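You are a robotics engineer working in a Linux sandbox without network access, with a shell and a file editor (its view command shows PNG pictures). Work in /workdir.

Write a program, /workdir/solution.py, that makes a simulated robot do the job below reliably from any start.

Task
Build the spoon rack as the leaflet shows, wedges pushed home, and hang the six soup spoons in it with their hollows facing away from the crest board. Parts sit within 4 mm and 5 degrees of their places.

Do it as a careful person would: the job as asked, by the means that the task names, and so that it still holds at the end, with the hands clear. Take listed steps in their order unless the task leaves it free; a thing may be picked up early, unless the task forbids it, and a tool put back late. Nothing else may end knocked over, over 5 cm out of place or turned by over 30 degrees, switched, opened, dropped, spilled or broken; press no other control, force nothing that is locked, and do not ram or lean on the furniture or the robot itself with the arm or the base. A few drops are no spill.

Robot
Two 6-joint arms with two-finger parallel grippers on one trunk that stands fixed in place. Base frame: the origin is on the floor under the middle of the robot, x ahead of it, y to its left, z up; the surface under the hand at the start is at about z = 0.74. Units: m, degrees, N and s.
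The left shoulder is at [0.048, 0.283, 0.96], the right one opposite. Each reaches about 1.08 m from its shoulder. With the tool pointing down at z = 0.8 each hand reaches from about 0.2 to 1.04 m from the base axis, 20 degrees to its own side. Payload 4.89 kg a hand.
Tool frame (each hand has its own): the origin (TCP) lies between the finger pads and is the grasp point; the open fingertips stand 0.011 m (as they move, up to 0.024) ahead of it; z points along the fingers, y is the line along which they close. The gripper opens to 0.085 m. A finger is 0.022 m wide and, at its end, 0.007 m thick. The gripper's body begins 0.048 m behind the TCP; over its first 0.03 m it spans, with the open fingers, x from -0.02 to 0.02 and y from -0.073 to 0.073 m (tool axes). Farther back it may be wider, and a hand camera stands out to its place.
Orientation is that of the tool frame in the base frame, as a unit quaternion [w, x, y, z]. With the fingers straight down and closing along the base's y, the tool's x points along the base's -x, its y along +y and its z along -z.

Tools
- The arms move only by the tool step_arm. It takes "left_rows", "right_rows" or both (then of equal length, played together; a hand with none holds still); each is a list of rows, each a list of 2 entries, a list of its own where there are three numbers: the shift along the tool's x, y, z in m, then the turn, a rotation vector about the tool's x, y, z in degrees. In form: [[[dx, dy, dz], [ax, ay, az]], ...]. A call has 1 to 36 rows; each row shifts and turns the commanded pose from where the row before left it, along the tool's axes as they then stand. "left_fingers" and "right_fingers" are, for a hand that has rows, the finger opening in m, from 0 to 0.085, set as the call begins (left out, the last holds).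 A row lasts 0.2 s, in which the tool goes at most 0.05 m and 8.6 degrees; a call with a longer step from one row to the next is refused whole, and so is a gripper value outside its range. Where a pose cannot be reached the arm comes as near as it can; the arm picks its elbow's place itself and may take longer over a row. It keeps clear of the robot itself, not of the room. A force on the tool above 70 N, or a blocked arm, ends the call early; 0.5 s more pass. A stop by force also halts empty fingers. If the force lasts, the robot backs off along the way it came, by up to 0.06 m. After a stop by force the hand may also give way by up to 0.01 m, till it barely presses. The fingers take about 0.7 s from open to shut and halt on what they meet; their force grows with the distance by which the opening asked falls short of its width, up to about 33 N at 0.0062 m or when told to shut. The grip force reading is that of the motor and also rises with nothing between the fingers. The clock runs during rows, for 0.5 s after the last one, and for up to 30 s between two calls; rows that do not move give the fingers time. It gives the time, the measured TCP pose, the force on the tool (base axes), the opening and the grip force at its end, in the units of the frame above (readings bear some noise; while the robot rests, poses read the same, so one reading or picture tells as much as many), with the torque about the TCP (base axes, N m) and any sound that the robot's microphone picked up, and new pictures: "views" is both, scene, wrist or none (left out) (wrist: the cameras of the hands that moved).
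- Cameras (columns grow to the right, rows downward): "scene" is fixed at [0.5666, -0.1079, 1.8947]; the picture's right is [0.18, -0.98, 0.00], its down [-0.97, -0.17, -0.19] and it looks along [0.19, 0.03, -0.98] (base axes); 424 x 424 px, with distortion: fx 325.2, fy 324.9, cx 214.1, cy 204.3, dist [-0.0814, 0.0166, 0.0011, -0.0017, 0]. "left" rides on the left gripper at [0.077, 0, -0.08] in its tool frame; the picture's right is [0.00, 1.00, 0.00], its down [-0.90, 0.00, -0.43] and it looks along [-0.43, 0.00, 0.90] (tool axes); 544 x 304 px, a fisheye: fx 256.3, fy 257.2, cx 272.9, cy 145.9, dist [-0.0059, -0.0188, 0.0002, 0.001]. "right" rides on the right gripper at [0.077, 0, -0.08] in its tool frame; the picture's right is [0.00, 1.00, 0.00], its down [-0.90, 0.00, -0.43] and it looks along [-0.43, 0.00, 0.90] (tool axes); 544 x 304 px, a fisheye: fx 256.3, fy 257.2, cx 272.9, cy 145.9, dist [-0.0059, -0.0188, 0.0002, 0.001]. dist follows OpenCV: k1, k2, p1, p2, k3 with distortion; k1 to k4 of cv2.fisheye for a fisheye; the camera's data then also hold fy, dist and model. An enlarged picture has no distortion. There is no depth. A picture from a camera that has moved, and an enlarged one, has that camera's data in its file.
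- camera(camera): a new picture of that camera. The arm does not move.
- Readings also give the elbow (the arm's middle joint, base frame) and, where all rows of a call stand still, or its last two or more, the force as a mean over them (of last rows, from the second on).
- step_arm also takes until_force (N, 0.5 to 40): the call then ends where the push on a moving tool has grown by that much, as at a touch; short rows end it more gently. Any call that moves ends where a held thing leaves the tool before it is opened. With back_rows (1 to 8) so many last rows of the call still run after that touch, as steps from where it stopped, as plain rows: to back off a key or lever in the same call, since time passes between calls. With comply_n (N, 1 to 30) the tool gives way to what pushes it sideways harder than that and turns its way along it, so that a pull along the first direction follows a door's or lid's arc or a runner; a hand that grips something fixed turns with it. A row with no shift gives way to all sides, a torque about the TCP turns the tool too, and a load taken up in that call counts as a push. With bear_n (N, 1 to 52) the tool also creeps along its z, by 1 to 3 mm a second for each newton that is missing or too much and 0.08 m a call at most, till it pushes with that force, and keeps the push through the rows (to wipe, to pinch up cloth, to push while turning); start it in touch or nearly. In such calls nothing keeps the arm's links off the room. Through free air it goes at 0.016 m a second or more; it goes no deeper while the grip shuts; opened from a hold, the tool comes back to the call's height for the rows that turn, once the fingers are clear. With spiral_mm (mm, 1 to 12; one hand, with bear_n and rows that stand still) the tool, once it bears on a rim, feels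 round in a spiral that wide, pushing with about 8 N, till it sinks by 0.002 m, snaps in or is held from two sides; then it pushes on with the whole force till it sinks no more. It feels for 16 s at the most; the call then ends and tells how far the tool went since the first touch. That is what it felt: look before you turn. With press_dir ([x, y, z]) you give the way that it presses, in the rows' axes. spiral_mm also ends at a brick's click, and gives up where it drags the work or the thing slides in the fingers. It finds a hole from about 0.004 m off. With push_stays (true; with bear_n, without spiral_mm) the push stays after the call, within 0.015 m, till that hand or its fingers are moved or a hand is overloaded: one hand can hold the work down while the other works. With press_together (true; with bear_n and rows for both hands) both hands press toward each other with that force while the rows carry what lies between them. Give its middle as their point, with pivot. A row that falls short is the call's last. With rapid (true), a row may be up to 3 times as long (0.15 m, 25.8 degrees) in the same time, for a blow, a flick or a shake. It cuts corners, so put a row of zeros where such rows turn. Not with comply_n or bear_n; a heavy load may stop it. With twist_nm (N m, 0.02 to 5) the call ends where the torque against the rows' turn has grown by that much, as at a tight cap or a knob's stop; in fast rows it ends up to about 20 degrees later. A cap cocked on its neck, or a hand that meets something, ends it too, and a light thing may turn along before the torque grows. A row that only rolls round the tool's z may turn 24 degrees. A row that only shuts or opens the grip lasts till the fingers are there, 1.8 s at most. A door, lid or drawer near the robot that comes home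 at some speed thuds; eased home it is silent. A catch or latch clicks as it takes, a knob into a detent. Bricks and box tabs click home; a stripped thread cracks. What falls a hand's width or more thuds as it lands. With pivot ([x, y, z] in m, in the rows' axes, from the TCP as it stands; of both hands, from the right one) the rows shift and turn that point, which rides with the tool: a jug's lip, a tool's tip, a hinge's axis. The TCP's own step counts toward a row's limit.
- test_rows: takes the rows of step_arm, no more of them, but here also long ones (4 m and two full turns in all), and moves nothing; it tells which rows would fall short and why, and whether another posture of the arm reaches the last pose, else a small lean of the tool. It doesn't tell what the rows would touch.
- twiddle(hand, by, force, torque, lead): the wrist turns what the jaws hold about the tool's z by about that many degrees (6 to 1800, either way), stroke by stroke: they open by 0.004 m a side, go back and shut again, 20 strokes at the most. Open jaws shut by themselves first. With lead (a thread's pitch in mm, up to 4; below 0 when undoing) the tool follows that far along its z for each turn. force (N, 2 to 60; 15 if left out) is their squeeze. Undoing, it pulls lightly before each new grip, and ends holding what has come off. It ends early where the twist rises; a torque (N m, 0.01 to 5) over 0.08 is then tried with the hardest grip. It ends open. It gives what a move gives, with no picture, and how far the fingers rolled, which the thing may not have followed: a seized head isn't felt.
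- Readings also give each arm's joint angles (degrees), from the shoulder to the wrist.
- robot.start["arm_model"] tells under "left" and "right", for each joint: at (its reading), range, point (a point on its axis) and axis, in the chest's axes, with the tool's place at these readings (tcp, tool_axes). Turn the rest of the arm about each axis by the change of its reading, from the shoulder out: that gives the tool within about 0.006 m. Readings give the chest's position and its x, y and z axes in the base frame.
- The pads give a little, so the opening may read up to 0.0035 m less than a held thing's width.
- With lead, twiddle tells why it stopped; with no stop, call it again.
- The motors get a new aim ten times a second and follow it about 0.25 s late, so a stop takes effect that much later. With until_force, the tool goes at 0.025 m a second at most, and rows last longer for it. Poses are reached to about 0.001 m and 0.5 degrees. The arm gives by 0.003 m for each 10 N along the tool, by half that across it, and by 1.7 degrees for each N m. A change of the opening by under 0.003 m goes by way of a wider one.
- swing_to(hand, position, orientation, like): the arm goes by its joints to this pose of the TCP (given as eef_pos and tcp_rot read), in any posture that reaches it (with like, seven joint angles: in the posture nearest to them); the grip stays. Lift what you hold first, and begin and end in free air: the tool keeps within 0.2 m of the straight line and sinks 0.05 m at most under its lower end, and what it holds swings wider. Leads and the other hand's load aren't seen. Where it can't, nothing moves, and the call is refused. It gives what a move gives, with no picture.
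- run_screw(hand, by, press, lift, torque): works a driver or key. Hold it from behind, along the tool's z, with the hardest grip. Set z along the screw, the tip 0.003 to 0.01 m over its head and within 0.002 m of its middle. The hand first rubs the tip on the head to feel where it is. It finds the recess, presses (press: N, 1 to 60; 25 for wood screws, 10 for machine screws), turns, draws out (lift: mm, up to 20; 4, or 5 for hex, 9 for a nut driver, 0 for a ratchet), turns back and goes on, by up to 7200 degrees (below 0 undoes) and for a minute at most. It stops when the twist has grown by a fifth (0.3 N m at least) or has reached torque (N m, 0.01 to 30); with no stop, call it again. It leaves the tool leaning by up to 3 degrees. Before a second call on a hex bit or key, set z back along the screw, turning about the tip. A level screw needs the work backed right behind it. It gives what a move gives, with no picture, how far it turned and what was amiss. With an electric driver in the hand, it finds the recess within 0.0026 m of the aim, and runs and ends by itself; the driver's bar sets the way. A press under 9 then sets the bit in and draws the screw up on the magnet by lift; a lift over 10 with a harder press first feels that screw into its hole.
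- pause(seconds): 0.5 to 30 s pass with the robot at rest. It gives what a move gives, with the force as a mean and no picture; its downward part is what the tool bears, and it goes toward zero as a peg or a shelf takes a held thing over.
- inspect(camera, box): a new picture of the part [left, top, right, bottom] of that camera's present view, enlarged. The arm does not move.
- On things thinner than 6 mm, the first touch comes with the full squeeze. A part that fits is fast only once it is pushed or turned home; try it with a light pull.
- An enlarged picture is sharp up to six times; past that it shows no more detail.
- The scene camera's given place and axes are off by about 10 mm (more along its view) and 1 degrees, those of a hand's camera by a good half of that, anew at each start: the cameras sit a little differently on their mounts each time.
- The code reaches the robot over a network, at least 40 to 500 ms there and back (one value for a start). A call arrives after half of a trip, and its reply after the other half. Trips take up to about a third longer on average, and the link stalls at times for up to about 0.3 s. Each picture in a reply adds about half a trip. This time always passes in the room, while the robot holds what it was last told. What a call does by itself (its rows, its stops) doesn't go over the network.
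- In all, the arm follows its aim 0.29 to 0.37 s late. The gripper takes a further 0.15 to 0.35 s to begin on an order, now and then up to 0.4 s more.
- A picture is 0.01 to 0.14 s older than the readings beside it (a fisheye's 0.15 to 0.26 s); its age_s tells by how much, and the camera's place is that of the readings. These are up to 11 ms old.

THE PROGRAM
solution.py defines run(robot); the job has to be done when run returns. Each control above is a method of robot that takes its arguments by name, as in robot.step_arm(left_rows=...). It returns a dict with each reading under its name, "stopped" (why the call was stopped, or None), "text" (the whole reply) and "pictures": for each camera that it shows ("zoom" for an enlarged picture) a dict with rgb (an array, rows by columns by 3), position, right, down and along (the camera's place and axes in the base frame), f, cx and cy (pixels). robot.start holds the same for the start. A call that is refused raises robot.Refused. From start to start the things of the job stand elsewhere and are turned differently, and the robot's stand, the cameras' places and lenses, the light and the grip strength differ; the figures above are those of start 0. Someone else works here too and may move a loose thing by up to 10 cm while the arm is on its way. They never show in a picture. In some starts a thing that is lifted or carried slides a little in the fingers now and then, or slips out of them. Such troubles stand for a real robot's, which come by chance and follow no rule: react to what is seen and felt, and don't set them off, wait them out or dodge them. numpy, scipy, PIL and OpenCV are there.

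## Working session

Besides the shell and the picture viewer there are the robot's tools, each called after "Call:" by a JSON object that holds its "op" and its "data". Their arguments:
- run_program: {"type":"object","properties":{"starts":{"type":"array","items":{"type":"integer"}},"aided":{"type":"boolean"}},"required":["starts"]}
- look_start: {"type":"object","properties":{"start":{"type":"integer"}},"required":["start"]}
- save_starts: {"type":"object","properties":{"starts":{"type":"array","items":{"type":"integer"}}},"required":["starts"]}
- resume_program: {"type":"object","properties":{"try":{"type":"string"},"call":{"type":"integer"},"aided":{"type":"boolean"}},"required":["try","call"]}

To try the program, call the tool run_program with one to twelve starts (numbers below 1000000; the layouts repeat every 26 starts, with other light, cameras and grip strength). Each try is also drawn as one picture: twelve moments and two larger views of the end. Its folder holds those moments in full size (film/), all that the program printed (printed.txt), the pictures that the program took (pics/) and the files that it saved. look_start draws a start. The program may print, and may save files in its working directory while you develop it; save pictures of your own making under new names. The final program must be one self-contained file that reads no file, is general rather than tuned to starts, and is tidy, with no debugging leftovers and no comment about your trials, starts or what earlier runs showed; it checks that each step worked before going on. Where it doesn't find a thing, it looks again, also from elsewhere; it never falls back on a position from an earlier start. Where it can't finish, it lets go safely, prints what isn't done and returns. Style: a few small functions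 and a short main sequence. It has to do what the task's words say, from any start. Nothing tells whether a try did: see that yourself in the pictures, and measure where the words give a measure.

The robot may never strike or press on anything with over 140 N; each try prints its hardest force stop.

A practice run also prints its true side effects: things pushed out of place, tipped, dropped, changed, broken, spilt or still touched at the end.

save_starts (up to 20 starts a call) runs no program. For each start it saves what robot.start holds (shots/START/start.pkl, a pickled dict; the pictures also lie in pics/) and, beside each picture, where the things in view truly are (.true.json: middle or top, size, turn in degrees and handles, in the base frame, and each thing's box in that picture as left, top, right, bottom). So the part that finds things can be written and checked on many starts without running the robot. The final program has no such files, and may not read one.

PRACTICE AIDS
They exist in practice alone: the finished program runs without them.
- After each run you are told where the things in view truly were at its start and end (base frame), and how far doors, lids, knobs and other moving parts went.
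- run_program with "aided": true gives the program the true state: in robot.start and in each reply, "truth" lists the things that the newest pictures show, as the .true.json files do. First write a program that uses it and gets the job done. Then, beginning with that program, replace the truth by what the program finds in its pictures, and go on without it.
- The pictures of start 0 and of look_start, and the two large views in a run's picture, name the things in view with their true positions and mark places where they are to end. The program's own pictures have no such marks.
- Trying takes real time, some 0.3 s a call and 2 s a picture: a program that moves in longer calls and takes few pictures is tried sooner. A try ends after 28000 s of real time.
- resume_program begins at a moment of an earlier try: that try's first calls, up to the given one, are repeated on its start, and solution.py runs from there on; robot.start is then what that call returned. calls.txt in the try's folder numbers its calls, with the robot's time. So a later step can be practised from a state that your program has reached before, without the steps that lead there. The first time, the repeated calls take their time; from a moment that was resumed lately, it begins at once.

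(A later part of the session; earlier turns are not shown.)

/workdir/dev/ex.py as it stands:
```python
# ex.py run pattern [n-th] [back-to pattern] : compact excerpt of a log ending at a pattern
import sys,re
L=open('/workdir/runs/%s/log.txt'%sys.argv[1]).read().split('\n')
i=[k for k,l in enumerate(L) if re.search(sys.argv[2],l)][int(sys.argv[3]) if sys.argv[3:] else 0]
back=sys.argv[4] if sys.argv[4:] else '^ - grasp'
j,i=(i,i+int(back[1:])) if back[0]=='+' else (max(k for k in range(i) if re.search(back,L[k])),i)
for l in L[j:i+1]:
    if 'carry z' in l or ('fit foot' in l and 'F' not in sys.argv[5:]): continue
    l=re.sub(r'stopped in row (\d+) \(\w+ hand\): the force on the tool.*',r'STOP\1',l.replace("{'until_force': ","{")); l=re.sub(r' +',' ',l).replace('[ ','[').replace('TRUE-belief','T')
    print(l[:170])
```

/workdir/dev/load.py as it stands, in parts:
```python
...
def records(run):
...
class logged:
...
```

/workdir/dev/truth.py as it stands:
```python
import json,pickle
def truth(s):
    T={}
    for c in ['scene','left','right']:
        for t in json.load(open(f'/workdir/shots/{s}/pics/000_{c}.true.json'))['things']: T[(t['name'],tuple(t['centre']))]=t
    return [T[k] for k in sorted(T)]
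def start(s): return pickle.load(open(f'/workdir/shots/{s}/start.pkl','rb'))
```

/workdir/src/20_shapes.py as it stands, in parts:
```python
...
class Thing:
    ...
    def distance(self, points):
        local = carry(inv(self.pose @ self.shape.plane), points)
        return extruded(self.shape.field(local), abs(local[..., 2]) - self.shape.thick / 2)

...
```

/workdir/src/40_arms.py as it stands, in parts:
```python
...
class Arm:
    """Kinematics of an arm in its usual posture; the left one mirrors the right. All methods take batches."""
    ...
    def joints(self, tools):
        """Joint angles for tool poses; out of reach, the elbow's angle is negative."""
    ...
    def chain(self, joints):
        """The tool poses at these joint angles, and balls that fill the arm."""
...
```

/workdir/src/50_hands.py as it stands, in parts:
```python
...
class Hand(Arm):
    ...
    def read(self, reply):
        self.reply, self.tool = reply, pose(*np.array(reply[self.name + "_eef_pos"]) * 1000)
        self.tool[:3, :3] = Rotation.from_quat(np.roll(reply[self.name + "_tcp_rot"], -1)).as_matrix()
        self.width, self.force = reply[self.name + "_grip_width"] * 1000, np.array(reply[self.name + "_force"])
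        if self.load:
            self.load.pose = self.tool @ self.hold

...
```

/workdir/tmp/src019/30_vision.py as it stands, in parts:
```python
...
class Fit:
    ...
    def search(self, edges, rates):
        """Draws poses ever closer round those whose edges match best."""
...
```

```bash
cd /workdir; export OMP_NUM_THREADS=1 OPENBLAS_NUM_THREADS=1; cat tmp/g1.py tmp/g2.py tmp/g3.py tmp/g4.py | cut -c1-260; cat > tmp/k10.py <<'E'
exec(open('/workdir/dev/load.py').read())
R=records('019_start29'); last=None
for i,r in enumerate(R):
    for t in r['truth'] or []:
        if t['name']=='crest board':
            c=np.r_[np.array(t['centre'])*1000,t['yaw'],t['tilt']]
            if last is None or abs(c-last).max()>0.3: print(i,c)
            last=c
    if i>160: break
E
python3 tmp/k10.py
```

```text
exec(open('/workdir/dev/load.py').read())
ims=[]
for s,path in ((7,'019_start33/room.pkl'),(7,sorted(glob.glob('/workdir/runs/019_start33/room_review*'))[1][14:]),(3,'019_start29/room.pkl')):
    room=load_room(s,'/workdir/runs/'+path); ims.append(topview(room))
    w=max([t for t in room.things if t.shape is WEDGE and not t.seat],key=lambda t:t.centre[0]); print(path,numbers(w.pose))
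    if w.centre[0]>1000: print(taking(room,room.things,w).min(), why(room,WEDGE,w.pose,LIFT,[w],4))
montage(ims,2)
exec(open('/workdir/dev/load.py').read())
room=load_room(7,'/workdir/runs/019_start33/room.pkl')
w=max([t for t in room.things if t.shape is WEDGE and not t.seat],key=lambda t:t.centre[0])
takes = {shape: np.max([taking(room, room.things, thing) for thing in room.things if thing.shape is shape], 0) for shape in (SIDE, CREST)}
waiting = [thing for thing in room.things if thing.shape is SHELF or thing.shape is WEDGE and np.isinf(taking(room, room.things, thing).min())]
print([t.centre for t in waiting])
t0=time.time(); D=Drags(room); S=D.sites(); print(time.time()-t0,len(S))
around=[thing for thing in room.things if thing.shape in (STAND, LEAFLET, CREST)]
R=[]
for c in S:
    site=facing(room,D.places[c]); R.append((site_cost(room,site,takes,waiting),site_cost(room,site,takes,[]),taking(room,built(site,4)+around,w).min(),D.costs[c]/10,*site[:2,3],yaw(site)))
R=np.array(R); print(time.time()-t0)
print(R[np.argsort(R[:,0]+R[:,3])[:8]]); F=R[np.isfinite(R[:,2])]; print(F[np.argsort(F[:,0])[:12]])
exec(open('/workdir/dev/load.py').read())
room=load_room(3,'/workdir/runs/019_start29/room_review803.pkl')
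w=[t for t in room.things if t.shape is SHORT_SPOON and not t.seat][0]; print(numbers(w.pose))
w.pose=flat(w.pose,6)
for t in room.things:
    if t.shape in UNDERLAYS+(LEAFLET,): print(t.shape.name,t.distance(carry(w.pose,w.shape.points)).min(), t.distance(carry(w.pose,[(0,0,0),(33,0,0),(60,0,0),(88,0,0),(102,0,0)])))
c=taking(room,room.things,w)[1]
for i in np.argsort(c)[:12]: print('%.1f'%c[i],gname(GRIPS[w.shape].each[i]),'%.0f'%GRIPS[w.shape].each[i].opening)
exec(open('/workdir/dev/load.py').read())
V=logged('019_start39'); v=V[224]; hand=Arm('right')
for at in ((632.7,-510.7,897.5),(632.7,-510.7,885),(632.7,-507.7,899.4)):
    tool=v.tool.copy(); tool[:3,3]=at; j=hand.joints(tool); b=hand.chain(j)[1]; print(j)
    print(carry(inv(v.frame),b[10:,:3]).round().T)
    g=placed(tool,gripper_balls(25)); d=norm(g[:,None,:3]-b[None,5:15,:3],axis=-1)-g[:,None,3]-b[None,5:15,3]; print(d.min(),np.unravel_index(d.argmin(),d.shape))
    for t in v.things:
        d=t.distance(b[:,:3])-b[:,3]
        if d.min()<60: print(t.shape.name,d.min(),d.argmin())
montage([draw(V[i],[]) for i in (222,225)]+[np.array(Image.open('/workdir/runs/019_start39/film/'+f).convert('RGB')) for f in sorted(__import__('os').listdir('/workdir/runs/019_start39/film'))[-2:]],2)
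0 [851. 324. 791. -15.   0.]
161 [ 901.  -73. 1025.  -86.    0.]
```

```bash
cd /workdir; export OMP_NUM_THREADS=1 OPENBLAS_NUM_THREADS=1; python3 tmp/g4.py; grep -n -B6 -A8 "632.7 -510.7" runs/019_start39/log.txt | cut -c1-230 | head -40; cat > tmp/k11.py <<'E'
exec(open('/workdir/dev/load.py').read())
V=logged('019_start29'); v=V[112]; hand=Arm('left')
for at in ((1057.9,82.8,763.7),(1047.3,84.7,772.7),(1029.3,88.9,792.1),(1057.7,84.2,797.8)):
    tool=v.tool.copy(); tool[:3,3]=at; j=hand.joints(tool); b=hand.chain(j)[1]; print(j)
    for t in v.things:
        d=t.distance(b[:,:3])-b[:,3]
        if d.min()<40: print(t.shape.name,d.min(),d.argmin())
E
python3 tmp/k11.py
```

```text
[ -9.08  51.54 123.94 255.64 123.39   5.3 ]
[[ 36.  52.  31.   8. -14. -21. -27. -32. -38. -47.   0.]
 [429. 413. 443. 474. 505. 544. 540. 536. 532. 543. 545.]
 [140.  94.  94.  94.  94. 192. 153. 113.  74. 196. 189.]]
11.900293798273765 (np.int64(45), np.int64(9))
rest's rails 52.79679854516387 11
[ -9.08  53.56 123.26 256.97 123.39   5.3 ]
[[ 37.  52.  31.   8. -14. -21. -27. -32. -38. -47.   0.]
 [430. 413. 443. 474. 505. 544. 540. 536. 532. 543. 545.]
 [128.  81.  81.  81.  81. 180. 140. 101.  61. 183. 176.]]
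11.900293798273793 (np.int64(45), np.int64(9))
spoon rest 52.551689983354294 11
rest's rails 43.04466140867001 11
[ -8.63  51.24 123.97 255.31 123.83   5.39]
[[ 35.  51.  29.   7. -16. -23. -29. -34. -40. -49.  -2.]
 [431. 416. 446. 476. 507. 546. 542. 538. 534. 545. 547.]
 [142.  95.  95.  95.  95. 194. 155. 115.  76. 198. 191.]]
11.800165488895175 (np.int64(45), np.int64(9))
rest's rails 56.108079103634836 11
1585-     r #760 t2219 n1  {'until_force': 5} at [ 632.9 -508.5  942. ] err [-0.5  1.   0.3] 0.2 F [-0.1 -0.3 -0.2] w24.8   
1586-     r #761 t2220 n1  {'until_force': 5} at [ 633.1 -509.5  940.7] err [-0.3  0.4 -0.7] 0.2 F [-0.4  1.4 -0.1] w24.8   
1587-     r #762 t2221 n1  {'until_force': 5} at [ 633.  -509.4  940.8] err [-0.3  0.3 -1.1] 0.2 F [-0.2  0.1  0.1] w24.8   
1588-     carry z [190, 188, 187, 186, 184, 183, 181, 180, 179, 177]
1589-     r #763 t2224 n10  {'until_force': 3} at [ 632.9 -509.3  927. ] err [-0.4  0.4 -0.9] 0.2 F [-0.5 -0.1 -0.3] w24.8   
1590-     carry z [175, 171, 167, 163, 159, 156, 152, 148, 144, 140, 136, 132]
1591:     r #764 t2230 n23  {'until_force': 3} at [ 632.7 -510.7  897.5] err [0. 0. 0.] 0.0 F [ 0.3 -0.8 -0.9] w24.8 stopped in row 23 (right hand): the arm was blocked (forearm on someth  
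1592-     carry z [152, 158, 163, 169, 174, 180, 185, 191, 196]
1593-     r #765 t2233 n9   at [ 632.8 -510.2  946.6] err [0.1 0.5 0. ] 0.0 F [-0.1 -0.5 -0.7] w24.8   
1594- - peck 2 0 #765 cpu569
1595-   fit short cherry spoon [223] sup 0.79 seen 95 [ 0.1  0.  -0.  -0.   0.4  0.1] TRUE-belief [ 0.3 -0.1  0.8] yaw -45.6 tilt 91/90 
1596-   fit short cherry spoon [223] sup 0.85 seen 95 [ 0.2  0.   0.3 -0.   0.1  0.1] TRUE-belief [0.1 0.2 0.8] yaw -20.1 tilt 91/91 
1597-   fit foot+ [223] sup 0.64 seen 638 [-0.3  0.6 -0.   0.   0.  -0.2] TRUE-belief [-0.7  0.1  0. ] yaw -0.0 tilt 0/0 
1598-     r #767 t2236 n2  {'until_force': 5} at [ 634.8 -510.9  941.6] err [-0.2  0.2 -0.2] 0.2 F [0.3 0.4 0.1] w24.8   
1599-     carry z [189, 188, 187, 185, 184, 182, 181, 180, 178, 177]
[ 11.16  88.7   16.99 150.8   89.12  -0.8 ]
stand 36.51076937350314 18
side 36.24954501416471 20
crest board 2.6192798835029834 11
shelf 32.80328081756326 18
shelf 17.84725617436669 16
[ 11.17  83.91  25.84 154.86  89.13  -0.79]
side 38.7115928225939 20
crest board 8.859042766686223 11
shelf 35.491182836064695 18
shelf 20.59831048130097 16
[ 11.13  77.54  36.51 159.15  89.09  -0.82]
crest board 24.21568638720032 11
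shelf 26.065736146363577 20
[ 11.07  84.63  20.46 150.2   89.05  -0.86]
side 37.66385182704775 20
crest board 27.304939141003956 11
shelf 36.93855704117229 18
shelf 25.05981099198138 16
```

```bash
cd /workdir; python3 dev/ex.py 020_start43 "not in its place" 0 | grep -v "fit wedge \[.*,.*\]" | head -70; python3 dev/ex.py 020_start43 "not in its place" 1 | grep -v "fit wedge \[.*,.*\]" | head -50
```

```text
 - grasp wedge right w13 at[-18 0 0] lean20 tw0 bank0 cam[-1. 0.] cost 1.7 to seat #221 cpu308
 r #222 t687 n12 open 29.0 at [687.4 185.8 805.5] err [-1.3 0.2 -0.4] 0.4 F [0.1 0.4 0.3] w29.0 
 fit wedge [78] sup 0.85 seen 50 [-0.1 -0.5 -0.2 0.1 0.1 0.1] T [0.6 -0.5 0.2] yaw -0.3 tilt 0/0 
 r #224 t692 n7 {5} at [692.4 178. 781.7] err [0.2 1. -0.3] 0.3 F [0.4 -0.5 -0.6] w29.0 
 r #225 t692 n1 {5} at [691.9 177.1 782.1] err [0.5 0.7 0.3] 0.5 F [-0.8 0.6 -0.4] w29.0 
 r #226 t694 n5 {5} at [692.6 172.6 768.7] err [-0.4 0.7 0. ] 0.5 F [-0.5 -0.4 0.1] w29.0 
 r #227 t696 n1 open 0.0 at [693.1 172.2 768.8] err [0.1 0.3 0.1] 0.3 F [0. -0.2 -1.2] w14.5 
 r #228 t698 n6 at [693. 172.6 802.5] err [0. 0.7 -0.2] 0.1 F [-0.2 -0.6 -0.4] w14.5 
 - insert #228 cpu309
 r #229 t707 n34 at [830.8 -183.6 909. ] err [-0.1 1.3 1.1] 0.3 F [1.1 0.4 -0.1] w14.5 
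 - peck 0 0 #229 cpu310
 fit wedge [79] sup 0.37 seen 33 [-0.7 0. -0.6 -0. -0.8 -0. ] T [-1.9 -7. -15.4] yaw 6.9 tilt 35/5 
 fit wedge [79] sup 0.59 seen 27 [5. -0.1 -2.5 -0. 1.5 0.4] T [-3.3 -0.2 -15. ] yaw 7.3 tilt 35/8 
 r #231 t711 n8 {5} at [825.7 -159.2 895.3] err [-0.4 -0.9 -2.1] 0.2 F [0.5 -0.4 -0.8] w14.5 
 r #232 t712 n1 {5} at [826. -158.5 897.4] err [-0.5 -0.9 -1.7] 0.4 F [0.5 -1.7 -0.4] w14.5 
 r #233 t716 n15 {1.5} at [827. -157.5 890.1] err [0.5 0.1 -1.5] 0.3 F [-0.5 -0.1 0. ] w14.5 
 r #234 t719 n10 {3} at [824.5 -148. 890.4] err [-0.3 -0. -1.2] 0.3 F [0.2 -0.4 -0.5] w14.5 STOP10
 r #235 t720 n7 {3} at [824.1 -146. 889.4] err [-0.3 -0.2 -2.2] 0.5 F [0.1 0.5 -0.7] w14.5 STOP4
 r #236 t722 n3 at [827.7 -163.7 889.5] err [0.2 -0.8 -2.1] 0.3 F [0.3 -2. -0.1] w14.5 
 - peck 0.0 1.4 #236 cpu311
 fit wedge [80] sup 0.31 seen 28 [-0.7 -0. -0.6 0.2 -0.7 0.1] T [1.5 -16.1 -23. ] yaw 15.6 tilt 75/5 
 fit wedge [80] sup 0.55 seen 36 [0.2 0.4 0.5 -2.3 -6. -1.2] T [3.7 -17.3 -23.6] yaw 13.5 tilt 75/2 
 r #238 t725 n4 {5} at [825.1 -158.2 898.8] err [0.2 -0.6 -1.7] 0.3 F [0.2 0.1 -0.1] w14.5 
 r #239 t729 n15 {1.5} at [825. -158.4 891.4] err [0.1 -0.8 -1.6] 0.3 F [0.1 -0.6 0.3] w14.5 
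 r #240 t732 n10 {3} at [823.2 -144.2 891.5] err [0.9 -0.4 -1.5] 0.3 F [1. 0.5 1.1] w14.5 
 r #241 t733 n5 {3} at [822.5 -140.6 891.4] err [0.8 0.2 -1.6] 0.3 F [-0.8 0. -0.7] w14.5 STOP5
 r #242 t735 n1 open 23.0 at [822.5 -140.8 891.9] err [0.8 0. -1.1] 0.1 F [-0.3 -0.4 1.9] w23.4 
 - push_home #242 cpu311
 r #243 t737 n9 {5} at [828.8 -174.3 893.1] err [0.7 -1.2 -1.4] 0.3 F [-0.3 -0.3 -0.2] w23.4 
 r #244 t738 n1 {5} at [829.4 -173.6 892.9] err [1.1 -1.4 -1.8] 0.3 F [-0.8 -1. -0.3] w23.4 
 r #245 t740 n1 open 0.0 at [829.3 -173.6 892.9] err [1. -1.4 -1.8] 0.3 F [0. 0.6 1.3] w0.0 
 r #247 t749 n39 {4} at [821.6 -134. 895. ] err [0.5 -0.1 0.3] 0.2 F [0. 0. -0.7] w0.0 
 r #248 t751 n3 at [824.3 -145.6 895.2] err [1. 0.1 0.5] 0.3 F [-0.3 0.9 0.1] w0.0 
 r #249 t752 n4 at [826.6 -156.4 934.6] err [1.6 -1.2 1.1] 0.3 F [0.4 -0.3 -0.6] w0.0 
 - verify wedge #250 cpu311
 r #251 t756 n7 at [796. -76.5 994.8] err [1.1 -0.2 2.2] 0.1 F [-0.8 0.3 1.2] w0.0 
 r #253 t761 n10 at [782. -11.9 950.2] err [0.6 -1. -0. ] 0.3 F [0.3 0.6 0.5] w0.0 
 r #255 t767 n14 at [708.7 -72. 935.8] err [-1.9 0.8 -0.6] 0.4 F [-0.3 -0.9 0.1] w0.0 
 r #257 t772 n7 at [753.4 -162.2 964.8] err [1. -1. -0.8] 0.5 F [0. -0.1 1. ] w0.0 
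 TRUE rack: 
!! TROUBLE the wedge is not in its place
 - grasp wedge left w13 at[-20 0 -4] lean0 tw0 bank0 cam[-1. 0.] cost 0.0 to seat #511 cpu517
 l #512 t1531 n9 open 29.0 at [667.9 95.6 805.6] err [-0.3 -0.2 -0.4] 0.3 F [0. 0.2 0. ] w29.4 
 fit wedge [151] sup 0.77 seen 53 [0.2 0.1 -0.3 -0.1 0. -0.1] T [0.9 -0.4 0.3] yaw -0.4 tilt 180/0 
 l #514 t1535 n7 {5} at [667.9 96.9 780.2] err [-0.5 0.9 0. ] 0.1 F [0.9 -0.6 -0.2] w29.4 
 l #515 t1536 n1 {5} at [668.6 96. 780.1] err [0.1 0.7 0.1] 0.2 F [0.1 -0.2 0.2] w29.4 
 l #516 t1538 n5 {5} at [668.6 95. 765.8] err [0.1 -0.3 -0.2] 0.2 F [0.5 0.3 0.6] w29.4 
 l #517 t1539 n1 open 0.0 at [668.6 95. 765.8] err [0.1 -0.3 -0.2] 0.2 F [0.1 -0.1 -0.2] w14.6 
 l #518 t1541 n6 at [669. 95.7 800.1] err [0.5 0.4 0.1] 0.3 F [-0.3 -0.4 1. ] w14.6 
 - insert #518 cpu518
 l #519 t1549 n34 at [820.2 173.2 954.8] err [-0.4 -0.6 0.4] 0.3 F [-0.6 0. 0.7] w14.6 
 - peck 0 0 #519 cpu518
 fit wedge [152] sup 0.43 seen 34 [0.3 0. 0.2 -0. -0. 0.1] T [-2.3 8.7 -22.3] yaw -1.3 tilt 127/6 
 fit wedge [152] sup 0.39 seen 45 [4.4 0.1 10. -0. 10.4 1. ] T [-0.4 -0.5 -10. ] yaw -0.4 tilt 127/16 
 l #521 t1552 n6 {5} at [825.7 153.6 946.2] err [0.1 -0.3 0.6] 0.3 F [-0.3 -0.5 0.2] w14.6 
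 l #522 t1554 n1 {5} at [825. 154.4 946.2] err [-0.3 0.5 1.2] 0.4 F [0. -0.1 -0.7] w14.6 
 l #523 t1554 n1 {5} at [825.6 153.8 944.9] err [0.1 0.4 0.4] 0.4 F [-0.3 -0.5 -0.3] w14.6 
 l #524 t1558 n15 {1.5} at [826. 153.6 938.1] err [0.5 0.2 1.1] 0.4 F [-1.2 -0.6 0.8] w14.6 
 l #525 t1561 n10 {3} at [828.9 139.8 936.9] err [0.9 0.2 -0.1] 0.4 F [-0.3 2.1 0. ] w14.6 
 l #526 t1563 n5 {3} at [829.4 131.6 936.9] err [-0.1 0.6 -0.1] 0.4 F [-0.8 3.6 0. ] w14.6 
 l #527 t1566 n1 open 23.0 at [829.2 132.3 936.9] err [-0.3 1.3 -0.1] 0.6 F [0.1 1. -0.4] w22.2 
 - push_home #527 cpu519
 l #528 t1569 n8 {5} at [824.7 160.1 940.3] err [0.7 -0.3 -0. ] 0.3 F [0. 0. -0.9] w23.0 
 l #529 t1570 n1 {5} at [824.4 161.5 940.5] err [1. -0.1 0.1] 0.3 F [-0.4 -0.3 0.3] w23.0 
 l #530 t1571 n1 open 0.0 at [824.4 161.4 940.5] err [1. -0.2 0.1] 0.3 F [-0.5 0. 0.3] w0.1 
 l #532 t1581 n39 {4} at [831.2 123.2 940.4] err [0.9 0. -0. ] 0.3 F [0.3 -0.6 -0.3] w0.1 
 l #533 t1582 n3 at [829. 134.8 939.6] err [0.8 -0.2 -0.8] 0.3 F [0.3 0.4 -0.2] w0.1 
 l #534 t1584 n4 at [829.8 130.6 980. ] err [0.8 -0.4 -0.2] 0.3 F [-0.1 -0.9 0.1] w0.1 
 - verify wedge #535 cpu519
 l #536 t1588 n12 at [836.4 75.1 1044.6] err [1.5 0.9 -0.5] 0.2 F [-0.3 -0.1 0.2] w0.1 
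 l #538 t1593 n8 at [752.1 38.4 1002.2] err [-1.1 -0.1 0.3] 0.5 F [0. 0.5 0. ] w0.1 
 l #540 t1601 n22 at [483.3 508.7 1117.1] err [-0.1 -1. 0.3] 0.2 F [0.2 -1. -0.8] w0.1 
 r #541 t1605 n13 at [828.9 17.6 1024.4] err [-0.4 -1. -0.2] 0.4 F [0.2 0.6 0.9] w70.4 
 r #543 t1611 n13 at [469.6 -285.2 1117.8] err [-1.9 0.8 1. ] 0.4 F [0.4 -0.5 0.2] w70.4 
 l #544 t1614 n12 at [818.1 181.1 1010.6] err [-0.8 0.5 -0.4] 0.5 F [-0.5 -0.2 -0.3] w0.1 
 TRUE rack: we[99.1 15. 156. ] y1 t1 we[-98.4 -39.5 107. ] y-180 t1 we[99.8 -38.9 107. ] y0 t1
!! TROUBLE the wedge is not in its place
```

```bash
cd /workdir; cat > tmp/h1.py <<'E'
import glob,re,sys,numpy as np
rows={}
for d in sorted(glob.glob('/workdir/runs/020_start*')):
    L=open(d+'/log.txt').read().split('\n')
    for i,l in enumerate(L):
        if l.startswith(' - peck') and 'fit' in L[i+1] and 'foot' not in L[i+1]:
            a,b=L[i+1],L[i+2]; name=a.split()[1]
            f=lambda x:(float(re.search(r'sup (\S+)',x).group(1)),int(re.search(r'seen (\S+)',x).group(1)),np.array(re.search(r'seen \S+ \[([^\]]*)\]',x).group(1).split(),float),np.array((re.search(r'belief \[([^\]]*)\]',x) or [0,'0 0 0'])[1].split(),float),(re.search(r'tilt (\S+)',x) or [0,''])[1])
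            A,B=f(a),f(b); rows.setdefault(name,[]).append((d[-2:],re.search(r'\[(\d+)\]',a).group(1),l.split()[2:4],A,B))
for n,R in rows.items():
    print(n,len(R),'tight pct',np.percentile([r[3][0] for r in R],[0,5,10,25,50,90]).round(2))
    for s,v,p,A,B in R:
        C=B if B[0]>A[0]+.12 else A
        if A[0]<0.55 or np.linalg.norm(C[3])>2.5: print('  ',s,v,p,A[:2],B[:2],B[2],'err',C[3],C[4])
E
python3 tmp/h1.py
```

```text
shelf 28 tight pct [0.6  0.68 0.72 0.78 0.82 0.86]
wedge 50 tight pct [0.31 0.51 0.64 0.68 0.76 0.87]
   34 77 ['0', '0'] (0.86, 29) (0.99, 32) [-1.1  0.2  1.2 -0.6 -2.3 -0.1] err [0.1 1.5 2.3] 6/9
   38 104 ['0', '0'] (0.72, 37) (0.9, 40) [-2.5 -0.1  3.4  0.2 -1.3 -0.9] err [0.1 2.6 2.8] 6/5
   43 79 ['0', '0'] (0.37, 33) (0.59, 27) [ 5.  -0.1 -2.5 -0.   1.5  0.4] err [ -3.3  -0.2 -15. ] 35/8
   43 80 ['0.0', '1.4'] (0.31, 28) (0.55, 36) [ 0.2  0.4  0.5 -2.3 -6.  -1.2] err [  3.7 -17.3 -23.6] 75/2
   43 104 ['0', '0'] (0.64, 19) (0.89, 20) [-2.6  0.   3.1  0.2 -0.2  0.1] err [ 1.  -2.8  0.4] 6/6
   43 152 ['0', '0'] (0.43, 34) (0.39, 45) [ 4.4  0.1 10.  -0.  10.4  1. ] err [ -2.3   8.7 -22.3] 127/6
   46 105 ['0', '0'] (0.66, 24) (0.82, 27) [-2.1  0.   2.7 -0.4 -0.7 -0.1] err [ 0.2 -3.   1.2] 6/5
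   47 74 ['0', '0'] (0.6, 21) (0.91, 23) [ 0.   0.   0.6 -0.1 -4.8 -1. ] err [ 1.2 -2.  -1.1] 6/1
   55 77 ['0', '0'] (0.65, 22) (0.95, 22) [-2.   0.1  1.8 -0.1  0.9 -0.1] err [-0.5  2.5  0.7] 6/7
   59 79 ['0', '0'] (0.76, 20) (0.89, 23) [-1.7  0.   2.6  0.2 -0.2  0.7] err [ 0.6 -3.   1.2] 7/6
   59 89 ['0', '0'] (0.72, 34) (0.88, 35) [ 0.7 -0.5 -0.3  1.5  3.8  0. ] err [-1.6  1.7 -2. ] 6/3
   59 98 ['0', '0'] (0.65, 30) (0.85, 32) [ 3.9 -0.2 -3.1  0.7 -6.  -0. ] err [-1.2  1.4 -5. ] 6/0
long 49 tight pct [0.55 0.62 0.65 0.68 0.72 0.82]
   34 119 ['0', '0'] (0.74, 107) (0.73, 110) [-1.7  0.2  3.4 -0.3 -0.3  0. ] err [-2.5 -0.1 -0.8] 90/90
   34 125 ['0', '0'] (0.72, 108) (0.78, 113) [-2.4  0.2  3.7 -0.5 -0.4  0. ] err [-2.9 -0.1 -0.9] 90/90
   34 131 ['0', '0'] (0.7, 111) (0.77, 112) [-7.3 -0.   3.5  0.3  5.1  0.4] err [ 0.1  0.4 -2.5] 91/89
   37 110 ['0', '0'] (0.68, 122) (0.67, 129) [-2.9 -0.   4.2  0.4 -0.2  0. ] err [-3.   0.4 -2. ] 90/90
   38 124 ['0', '0'] (0.55, 98) (0.68, 107) [-5.  -0.1  5.6  1.1  0.2  0.1] err [-6.   0.  -4.1] 90/90
   38 125 ['2', '0'] (0.69, 107) (0.74, 108) [-1.9  0.2 -0.2  0.1  1.  -0.1] err [-6.2 -0.2 -5. ] 90/90
   38 131 ['0', '0'] (0.68, 102) (0.68, 106) [-4.7 -0.2  5.2  0.5  0.1 -0. ] err [-3.2  0.6 -1. ] 90/90
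   38 140 ['0', '0'] (0.62, 119) (0.68, 121) [-2.8 -0.1  3.8  0.5  0.   0.5] err [-2.6 -0.4 -1.7] 90/90
   40 106 ['0', '0'] (0.7, 108) (0.71, 108) [ 0.3 -0.1  2.4 -0.9 -0.5  0.3] err [-2.3 -0.6 -0.9] 90/90
   40 107 ['2', '0'] (0.64, 107) (0.75, 108) [-1.  -0.1  0.5 -0.2  0.2  0.1] err [-2.6 -0.9 -0.8] 90/90
   40 113 ['0', '0'] (0.71, 106) (0.72, 110) [-1.7  0.1  3.5 -0.1 -0.2 -0. ] err [-2.5 -0.4 -1.2] 90/90
   40 119 ['0', '0'] (0.61, 116) (0.65, 121) [-5.1  0.1  4.7 -0.3  0.9 -0. ] err [-3.6 -0.5 -1.8] 90/89
   43 199 ['0', '0'] (0.65, 110) (0.68, 112) [-0.8 -0.1  2.6  0.2 -0.7 -0.2] err [-2.6 -0.5 -0.5] 90/90
   43 222 ['0', '0'] (0.73, 99) (0.73, 103) [-3.6 -0.   4.2  0.1  0.7  0.5] err [-2.5 -0.4 -1.8] 90/90
   45 129 ['0', '0'] (0.68, 118) (0.7, 128) [-6.5  0.1  6.1 -0.3  0.3 -0.2] err [-3.8 -0.8 -1.5] 90/89
   47 115 ['0', '0'] (0.87, 115) (0.86, 117) [-3.4  0.1  3.1 -0.2  0.9 -0.4] err [-2.  -0.4 -1.7] 90/89
   49 154 ['0', '0'] (0.69, 117) (0.71, 129) [-9.8  0.   0.7  0.3 -0.9  0. ] err [ 0.8 -0.5  6.7] 90/92
   49 176 ['0', '0'] (0.74, 116) (0.76, 120) [-4.8 -0.   4.3  0.1  0.  -0. ] err [-2.9  0.2 -0.5] 90/90
   50 140 ['0', '0'] (0.73, 112) (0.86, 114) [-10.    0.2   4.2  -0.    6.5  -0.7] err [-7.1  0.3 -3.7] 90/84
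   50 141 ['2', '0'] (0.75, 114) (0.85, 116) [-5.4  0.1  2.2 -0.2  4.4 -0.4] err [-7.4  0.5 -3.9] 97/89
   50 142 ['-2', '0'] (0.76, 114) (0.82, 116) [-5.3  0.1  2.9 -0.1  3.2 -0.1] err [-7.  -0.3 -4.2] 97/89
   50 143 ['0.0', '1.4'] (0.76, 114) (0.84, 116) [-4.5  0.   2.6 -0.2  3.1 -0.3] err [-8.3 -0.1 -5.1] 98/90
   50 144 ['-0.0', '-1.4'] (0.86, 114) (0.84, 116) [-4.7  0.1  2.7 -0.2  2.9 -0.4] err [-8.5 -0.1 -5.2] 100/90
   50 145 ['0.0', '2.8'] (0.82, 114) (0.78, 116) [-4.   0.1  2.1 -0.1  2.7 -0.3] err [-9.5 -0.3 -5.5] 100/89
   50 146 ['-0.0', '-2.8'] (0.77, 116) (0.84, 116) [-3.7  0.1  2.2 -0.1  2.5 -0.3] err [-9.7  0.2 -6. ] 101/90
   50 147 ['4', '0'] (0.84, 116) (0.88, 116) [-3.1  0.1  1.8 -0.1  2.5 -0.2] err [-10.4  -0.1  -5.4] 101/89
   50 148 ['-4', '0'] (0.79, 116) (0.82, 117) [-2.9  0.   1.3 -0.1  2.  -0.2] err [-11.3  -0.1  -5.7] 102/90
   50 149 ['6', '0'] (0.79, 116) (0.83, 117) [-2.5  0.   0.7 -0.   1.8 -0.1] err [-11.7   0.   -6.5] 102/90
   50 150 ['-6', '0'] (0.85, 116) (0.85, 116) [-2.   0.   0.9 -0.   1.4 -0.1] err [-11.6  -0.1  -6.4] 103/90
   50 161 ['0', '0'] (0.77, 105) (0.72, 114) [-3.   0.2  4.6  0.2 -0.8  0.2] err [-2.7  0.3 -0.4] 90/91
   50 170 ['0', '0'] (0.68, 104) (0.67, 108) [-3.1  0.1  4.7 -0.4 -0.4  0.2] err [-3.3 -0.4 -1.3] 90/90
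   55 182 ['0', '0'] (0.82, 117) (0.77, 120) [-3.1 -0.   3.6 -0.4  1.4  0.3] err [-2.7  0.1 -1.8] 90/89
short 56 tight pct [0.58 0.67 0.68 0.72 0.77 0.82]
   46 227 ['-4', '0'] (0.8, 94) (0.8, 94) [-0.   0.1  0.2  0.2 -0.2 -0.1] err [ 2.4 -0.2 -0.9] 94/90
   47 122 ['2', '0'] (0.81, 103) (0.74, 103) [-0.4 -0.1 -0.8 -0.3  1.2  0.1] err [ 2.7  0.  -0.2] 92/89
   47 123 ['-2', '0'] (0.83, 103) (0.81, 103) [-0.1 -0.1 -0.1 -0.1  0.1 -0. ] err [ 2.4 -0.6 -0.7] 93/90
```

```bash
cd /workdir; for s in 34 45 49 46; do echo "--- $s"; grep -E "TRUE rack: we|== fill|push_home" runs/020_start$s/log.txt | sed 's/  TRUE rack: //; s/ #.*//; s/  */ /g; s/\[ /[/g' | uniq | awk '/== fill/{f=$3; next} /push_home/{print f, "push"; next} {print f, $0}' | uniq | cut -c1-150 | awk 'NR>0' | tail -22; done
```

```text
--- 34
4 push
4 we[98. -39. 106.] y0 t0
5 push
5 we[-97. -40. 106.] y-179 t0 we[99. -40. 106.] y0 t1
6 push
6 we[-99. -40. 106.] y-180 t1 we[97. 14. 156.] y1 t0 we[99. -40. 107.] y0 t1
7 push
7 we[-99. -39. 107.] y-180 t1 we[98. 15. 156.] y0 t1 we[-97. 15. 156.] y-179 t0 we[99. -39. 107.] y0 t1
14 we[-110. -39. 106.] y177 t0 we[99. 14. 156.] y0 t1 we[-99. 14. 156.] y-180 t0 we[99. -40. 107.] y0 t1
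14 push
14 we[-101. -40. 106.] y176 t0 we[99. 14. 156.] y0 t1 we[-99. 14. 156.] y-180 t1 we[99. -40. 106.] y0 t0
--- 45
4 push
4 we[97.7 -41.2 106. ] y0 t0
5 push
5 we[-96.5 -39.5 106. ] y-180 t0 we[99.7 -41.5 106. ] y0 t0
6 push
6 we[-99.5 -39.2 106. ] y-180 t1 we[97.7 -41.2 107. ] y0 t1 we[97.2 12.2 156. ] y1 t1
7 push
7 we[-97.8 -41. 107. ] y-179 t1 we[99.4 -39.6 107. ] y0 t1 we[99.1 14.7 156. ] y1 t1 we[-97.1 13.2 156. ] y-179 t1
14 we[-98.8 -40.9 106. ] y-179 t1 we[99.4 -39.6 106. ] y0 t1 we[99.1 14.7 156. ] y1 t1 we[-98.1 13.3 156. ] y-180 t0
--- 49
4 push
4 we[96. -39.4 106. ] y0 t0
5 push
5 we[99. -39.2 106. ] y0 t1 we[-97.5 -39.9 106. ] y178 t0
6 we[99. -39.2 106. ] y0 t1 we[-97.5 -39.9 106. ] y178 t0
6 push
6 we[99. -40.2 107. ] y0 t1 we[97.3 13.8 156. ] y1 t0 we[-98.5 -40. 106. ] y-180 t1
7 push
7 we[100. -40.1 107. ] y0 t0 we[99.3 14. 156. ] y0 t1 we[-97.5 -39.9 107. ] y-180 t0 we[-98.2 13.2 156. ] y178 t0
10 we[100. -40.1 107. ] y0 t0 we[99.3 14. 156. ] y0 t1 we[-98.5 -40. 106. ] y-180 t1 we[-99.2 13.1 156. ] y178 t0
11 we[100. -40.1 106. ] y0 t0 we[99.3 14. 156. ] y0 t0 we[-98.5 -40. 106. ] y-180 t0 we[-99.2 13.1 156. ] y178 t0
14 we[100. -40.1 106. ] y0 t0 we[99.3 14. 156. ] y0 t0 we[-98.5 -40. 106. ] y-180 t0 we[-99.2 13.1 156. ] y177 t0
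--- 46
4 push
4 we[96.1 -39.1 106. ] y0 t0
5 push
5 we[-97. -39.3 106. ] y179 t0 we[100.4 -41.1 106. ] y-1 t0
6 we[-97. -39.3 106. ] y179 t0 we[100.4 -41.1 106. ] y-1 t0
6 push
6 we[-98.3 -40.9 106. ] y-180 t0 we[99.1 -39.2 106. ] y0 t0 we[98.9 14.8 156. ] y1 t0
7 push
7 we[-99.4 13.2 156. ] y-179 t0 we[-98.3 -40.9 106. ] y-180 t1 we[100.1 -39.3 106. ] y0 t0 we[98.9 14.8 156. ] y1 t0
10 we[-99.4 13.2 156. ] y-179 t0 we[-98.3 -40.9 106. ] y-180 t1 we[100.1 -39.3 106. ] y0 t0 we[99.9 14.8 156. ] y1 t0
12 we[-99.4 13.2 156. ] y-179 t0 we[-98.3 -40.9 106. ] y-180 t1 we[100.1 -39.3 106. ] y0 t0 we[99.9 14.8 156. ] y2 t0
13 we[-99.4 13.2 156. ] y-179 t0 we[-98.3 -40.9 106. ] y-180 t1 we[100.1 -39.3 106. ] y0 t0 we[99.9 14.8 156. ] y2 t0
14 we[-99.4 13.2 156. ] y-179 t0 we[-99.3 -40.9 106. ] y-180 t0 we[100.1 -39.3 106. ] y0 t0 we[99.9 14.8 156. ] y2 t0
```

```bash
cd /workdir; for a in "43 0" "45 0" "46 0" "46 1" "47 0" "50 0" "50 1"; do set -- $a; echo "--- $a"; python3 dev/ex.py 020_start$1 "short cherry spoon slipped" $2 | grep -v "fit \|n1 {5}\|n7 {5}" | cut -c1-200; done
```

```text
--- 43 0
 - grasp short cherry spoon right w17 at[59 0 -2] lean16 tw0 bank0 cam[-1. 0.] cost 3.8 to [844. -270.2 -107.2] #807 cpu712
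 r #808 t2395 n8 open 26.0 at [893. -452.4 805.7] err [-0.3 0.1 0.3] 0.4 F [0.5 0.1 -0.1] w26.0 
 r #812 t2402 n5 {5} at [896.4 -463.2 766.7] err [0.4 -0.8 -0.7] 0.1 F [1.5 0.9 -0.5] w26.0 
 r #813 t2403 n1 open 0.0 at [896.2 -462.9 768. ] err [0.2 -0.5 0.6] 0.4 F [-0.1 0.7 2.6] w14.1 
 r #814 t2405 n6 at [895.6 -462.8 801.1] err [-0.4 -0.4 -0.3] 0.1 F [0.6 0.4 -0.2] w14.1 
 - put_down #814 cpu713
 r #816 t2413 n1 open 26.0 at [853.2 -346.1 811.9] err [0.2 0.2 -0.3] 0.0 F [0.3 -0.4 0.1] w25.7 
 r #816 t2413 n27 at [853.2 -346.1 811.9] err [0.2 0.2 -0.3] 0.0 F [0.3 -0.4 0.1] w25.7 
!! TROUBLE the short cherry spoon slipped out of the right hand
--- 45 0
 - grasp short cherry spoon right w15 at[87 0 -2] lean16 tw25 bank0 cam[-1. 0.] cost 6.2 to [665.3 107.5 101.5] #618 cpu496
 r #619 t1802 n13 open 36.7 at [947.8 -427.3 820.6] err [0. 0.7 0.1] 0.2 F [-0.5 0.6 0.3] w36.7 
 r #623 t1808 n5 {5} at [946.1 -435. 780.2] err [-0.5 -0.7 -0.9] 0.4 F [0.3 0.7 0.1] w36.7 
 r #624 t1810 n1 open 0.0 at [946.5 -435.1 782.8] err [-0.1 -0.8 1.7] 0.4 F [0.3 0.2 3.8] w12.8 
 r #626 t1813 n1 open 36.7 at [946.7 -435.4 789.2] err [-0.2 0.4 1.2] 0.0 F [-0.1 -0.2 0.4] w36.9 
 r #626 t1813 n6 at [946.7 -435.4 789.2] err [-0.2 0.4 1.2] 0.0 F [-0.1 -0.2 0.4] w36.9 
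!! TROUBLE the short cherry spoon slipped out of the right hand
--- 46 0
 - grasp short cherry spoon right w25 at[33 0 -5] lean0 tw0 bank0 cam[1. -0.] cost 3.1 to [722.9 46.6 72. ] #576 cpu477
 r #577 t1924 n5 open 39.0 at [928.3 -386.1 818.6] err [0. 1. 0.1] 0.2 F [-0.9 0.3 -0.7] w38.6 
 r #580 t1930 n5 {5} at [928.1 -387.6 778.4] err [0.1 -0.3 0. ] 0.3 F [1. -0.7 -0.2] w38.6 
 r #581 t1932 n1 open 0.0 at [928.1 -387.6 778.6] err [0.1 -0.3 0.2] 0.5 F [0. 0.6 1. ] w25.1 
 r #583 t1937 n1 open 39.0 at [928.4 -387.3 810.7] err [-0.1 0. -0.1] 0.0 F [0.3 -0.1 0.2] w38.9 
 r #583 t1937 n6 at [928.4 -387.3 810.7] err [-0.1 0. -0.1] 0.0 F [0.3 -0.1 0.2] w38.9 
!! TROUBLE the short cherry spoon slipped out of the right hand
--- 46 1
 - grasp short cherry spoon right w17 at[61 0 -2] lean16 tw0 bank0 cam[-1. 0.] cost 4.3 to [722.9 46.6 72. ] #651 cpu532
 r #652 t2177 n33 open 26.0 at [901.6 -502. 811.8] err [-0.1 0.1 0.3] 0.2 F [-0.5 -0.2 -0.2] w25.4 
 r #656 t2185 n5 {5} at [900.8 -512.6 773.3] err [0. -0.5 0.4] 0.3 F [0.1 0.2 -0.2] w25.4 
 r #657 t2187 n1 open 0.0 at [900.8 -512.4 773.3] err [0. -0.3 0.4] 0.3 F [-0.3 0.5 0.1] w16.9 
 r #658 t2189 n6 at [900.7 -512.5 806.5] err [-0.1 -0.4 -0.4] 0.3 F [0. 1.2 -1.5] w16.9 
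 - put_down #658 cpu533
 r #661 t2200 n1 open 26.0 at [737.4 90.2 827.8] err [-0.2 -0.6 -0.3] 0.3 F [-0.2 -0.5 -0.4] w25.9 
 r #661 t2200 n38 at [737.4 90.2 827.8] err [-0.2 -0.6 -0.3] 0.3 F [-0.2 -0.5 -0.4] w25.9 
!! TROUBLE the short cherry spoon slipped out of the right hand
--- 47 0
 - grasp short cherry spoon right w17 at[56 0 1] lean32 tw25 bank-12 cam[1. 0.] cost 8.0 to [763.3 -186.2 174.7] #560 cpu482
 r #562 t1833 n37 open 38.9 at [926.7 -440. 817.6] err [-0.3 -0.3 -0.8] 0.3 F [0. -0.1 0.7] w38.8 
 r #565 t1839 n5 {5} at [921.1 -451.5 781.2] err [-0.2 0.3 -0.6] 0.3 F [0.2 -0.1 1.7] w38.8 
 r #566 t1841 n1 open 0.0 at [921.3 -451.5 781.8] err [-0. 0.3 -0. ] 0.3 F [-0.4 -0.3 0.9] w13.7 
 r #567 t1843 n6 at [921.4 -451.4 815.9] err [0.1 0.4 0.1] 0.3 F [0. -1.1 0.2] w13.7 
 - put_down #567 cpu482
 r #568 t1850 n28 at [693.6 -180.6 801.5] err [-0.4 -0.9 0. ] 0.1 F [0.3 -0.2 -0.3] w13.7 
 r #570 t1856 n1 open 38.9 at [694.7 -180. 775.3] err [0.9 0.2 0.1] 0.4 F [-0.4 -0.5 0.1] w38.9 
 r #570 t1856 n13 {3} at [694.7 -180. 775.3] err [0.9 0.2 0.1] 0.4 F [-0.4 -0.5 0.1] w38.9 
!! TROUBLE the short cherry spoon slipped out of the right hand
--- 50 0
 - grasp short cherry spoon right w24 at[29 0 2] lean40 tw0 bank0 cam[-1. 0.] cost 4.4 to [744.6 156.9 166.8] #704 cpu537
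 r #705 t2032 n14 open 36.0 at [899.9 -230.5 805.2] err [-0.4 0.6 -0. ] 0.3 F [-0.8 0.4 -0.1] w35.8 
 r #708 t2038 n5 {5} at [910.3 -210.7 773.2] err [0.4 -0.1 0.3] 0.3 F [0. 0.6 0.4] w35.8 
 r #710 t2040 n1 open 0.0 at [909. -210.4 774.2] err [-0.1 0.1 2.2] 0.3 F [-0.5 0.8 4.2] w20.6 
 r #711 t2042 n6 at [909.2 -210.4 807.7] err [0.1 0.1 1.7] 0.4 F [-0.2 0.3 -0.1] w20.6 
 - put_down #711 cpu538
 r #714 t2049 n1 open 36.0 at [870.1 -216.3 832.4] err [-0.3 1.2 1.3] 0.2 F [-0.5 -0.3 0.3] w36.0 
 r #714 t2049 n41 at [870.1 -216.3 832.4] err [-0.3 1.2 1.3] 0.2 F [-0.5 -0.3 0.3] w36.0 
!! TROUBLE the short cherry spoon slipped out of the right hand
--- 50 1
 - grasp short cherry spoon right w15 at[88 0 -5] lean0 tw0 bank0 cam[1. -0.] cost 4.9 to [725. 147.2 -131.9] #847 cpu749
 r #848 t2551 n15 open 27.0 at [916.2 -255.8 816. ] err [0.4 0.2 -0.3] 0.4 F [-0.2 -0.5 -0.4] w27.8 
 r #852 t2558 n5 {5} at [916. -261.2 776.2] err [-1.2 -0.6 -0.7] 0.5 F [-0.6 -0.2 0.3] w27.8 
 r #853 t2559 n1 open 0.0 at [916. -261.1 776.2] err [-1.2 -0.5 -0.7] 0.5 F [-0.7 0.2 -0.9] w15.7 
 r #854 t2561 n6 at [916.7 -260.9 810.4] err [-0.5 -0.3 -0.5] 0.5 F [0.7 1.7 0.6] w15.7 
 - put_down #854 cpu750
 r #856 t2572 n1 open 27.0 at [674.9 73.6 799.1] err [0.1 -0.1 0.1] 0.3 F [0.2 0.7 -0.5] w26.9 
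 r #856 t2572 n30 at [674.9 73.6 799.1] err [0.1 -0.1 0.1] 0.3 F [0.2 0.7 -0.5] w26.9 
!! TROUBLE the short cherry spoon slipped out of the right hand
```

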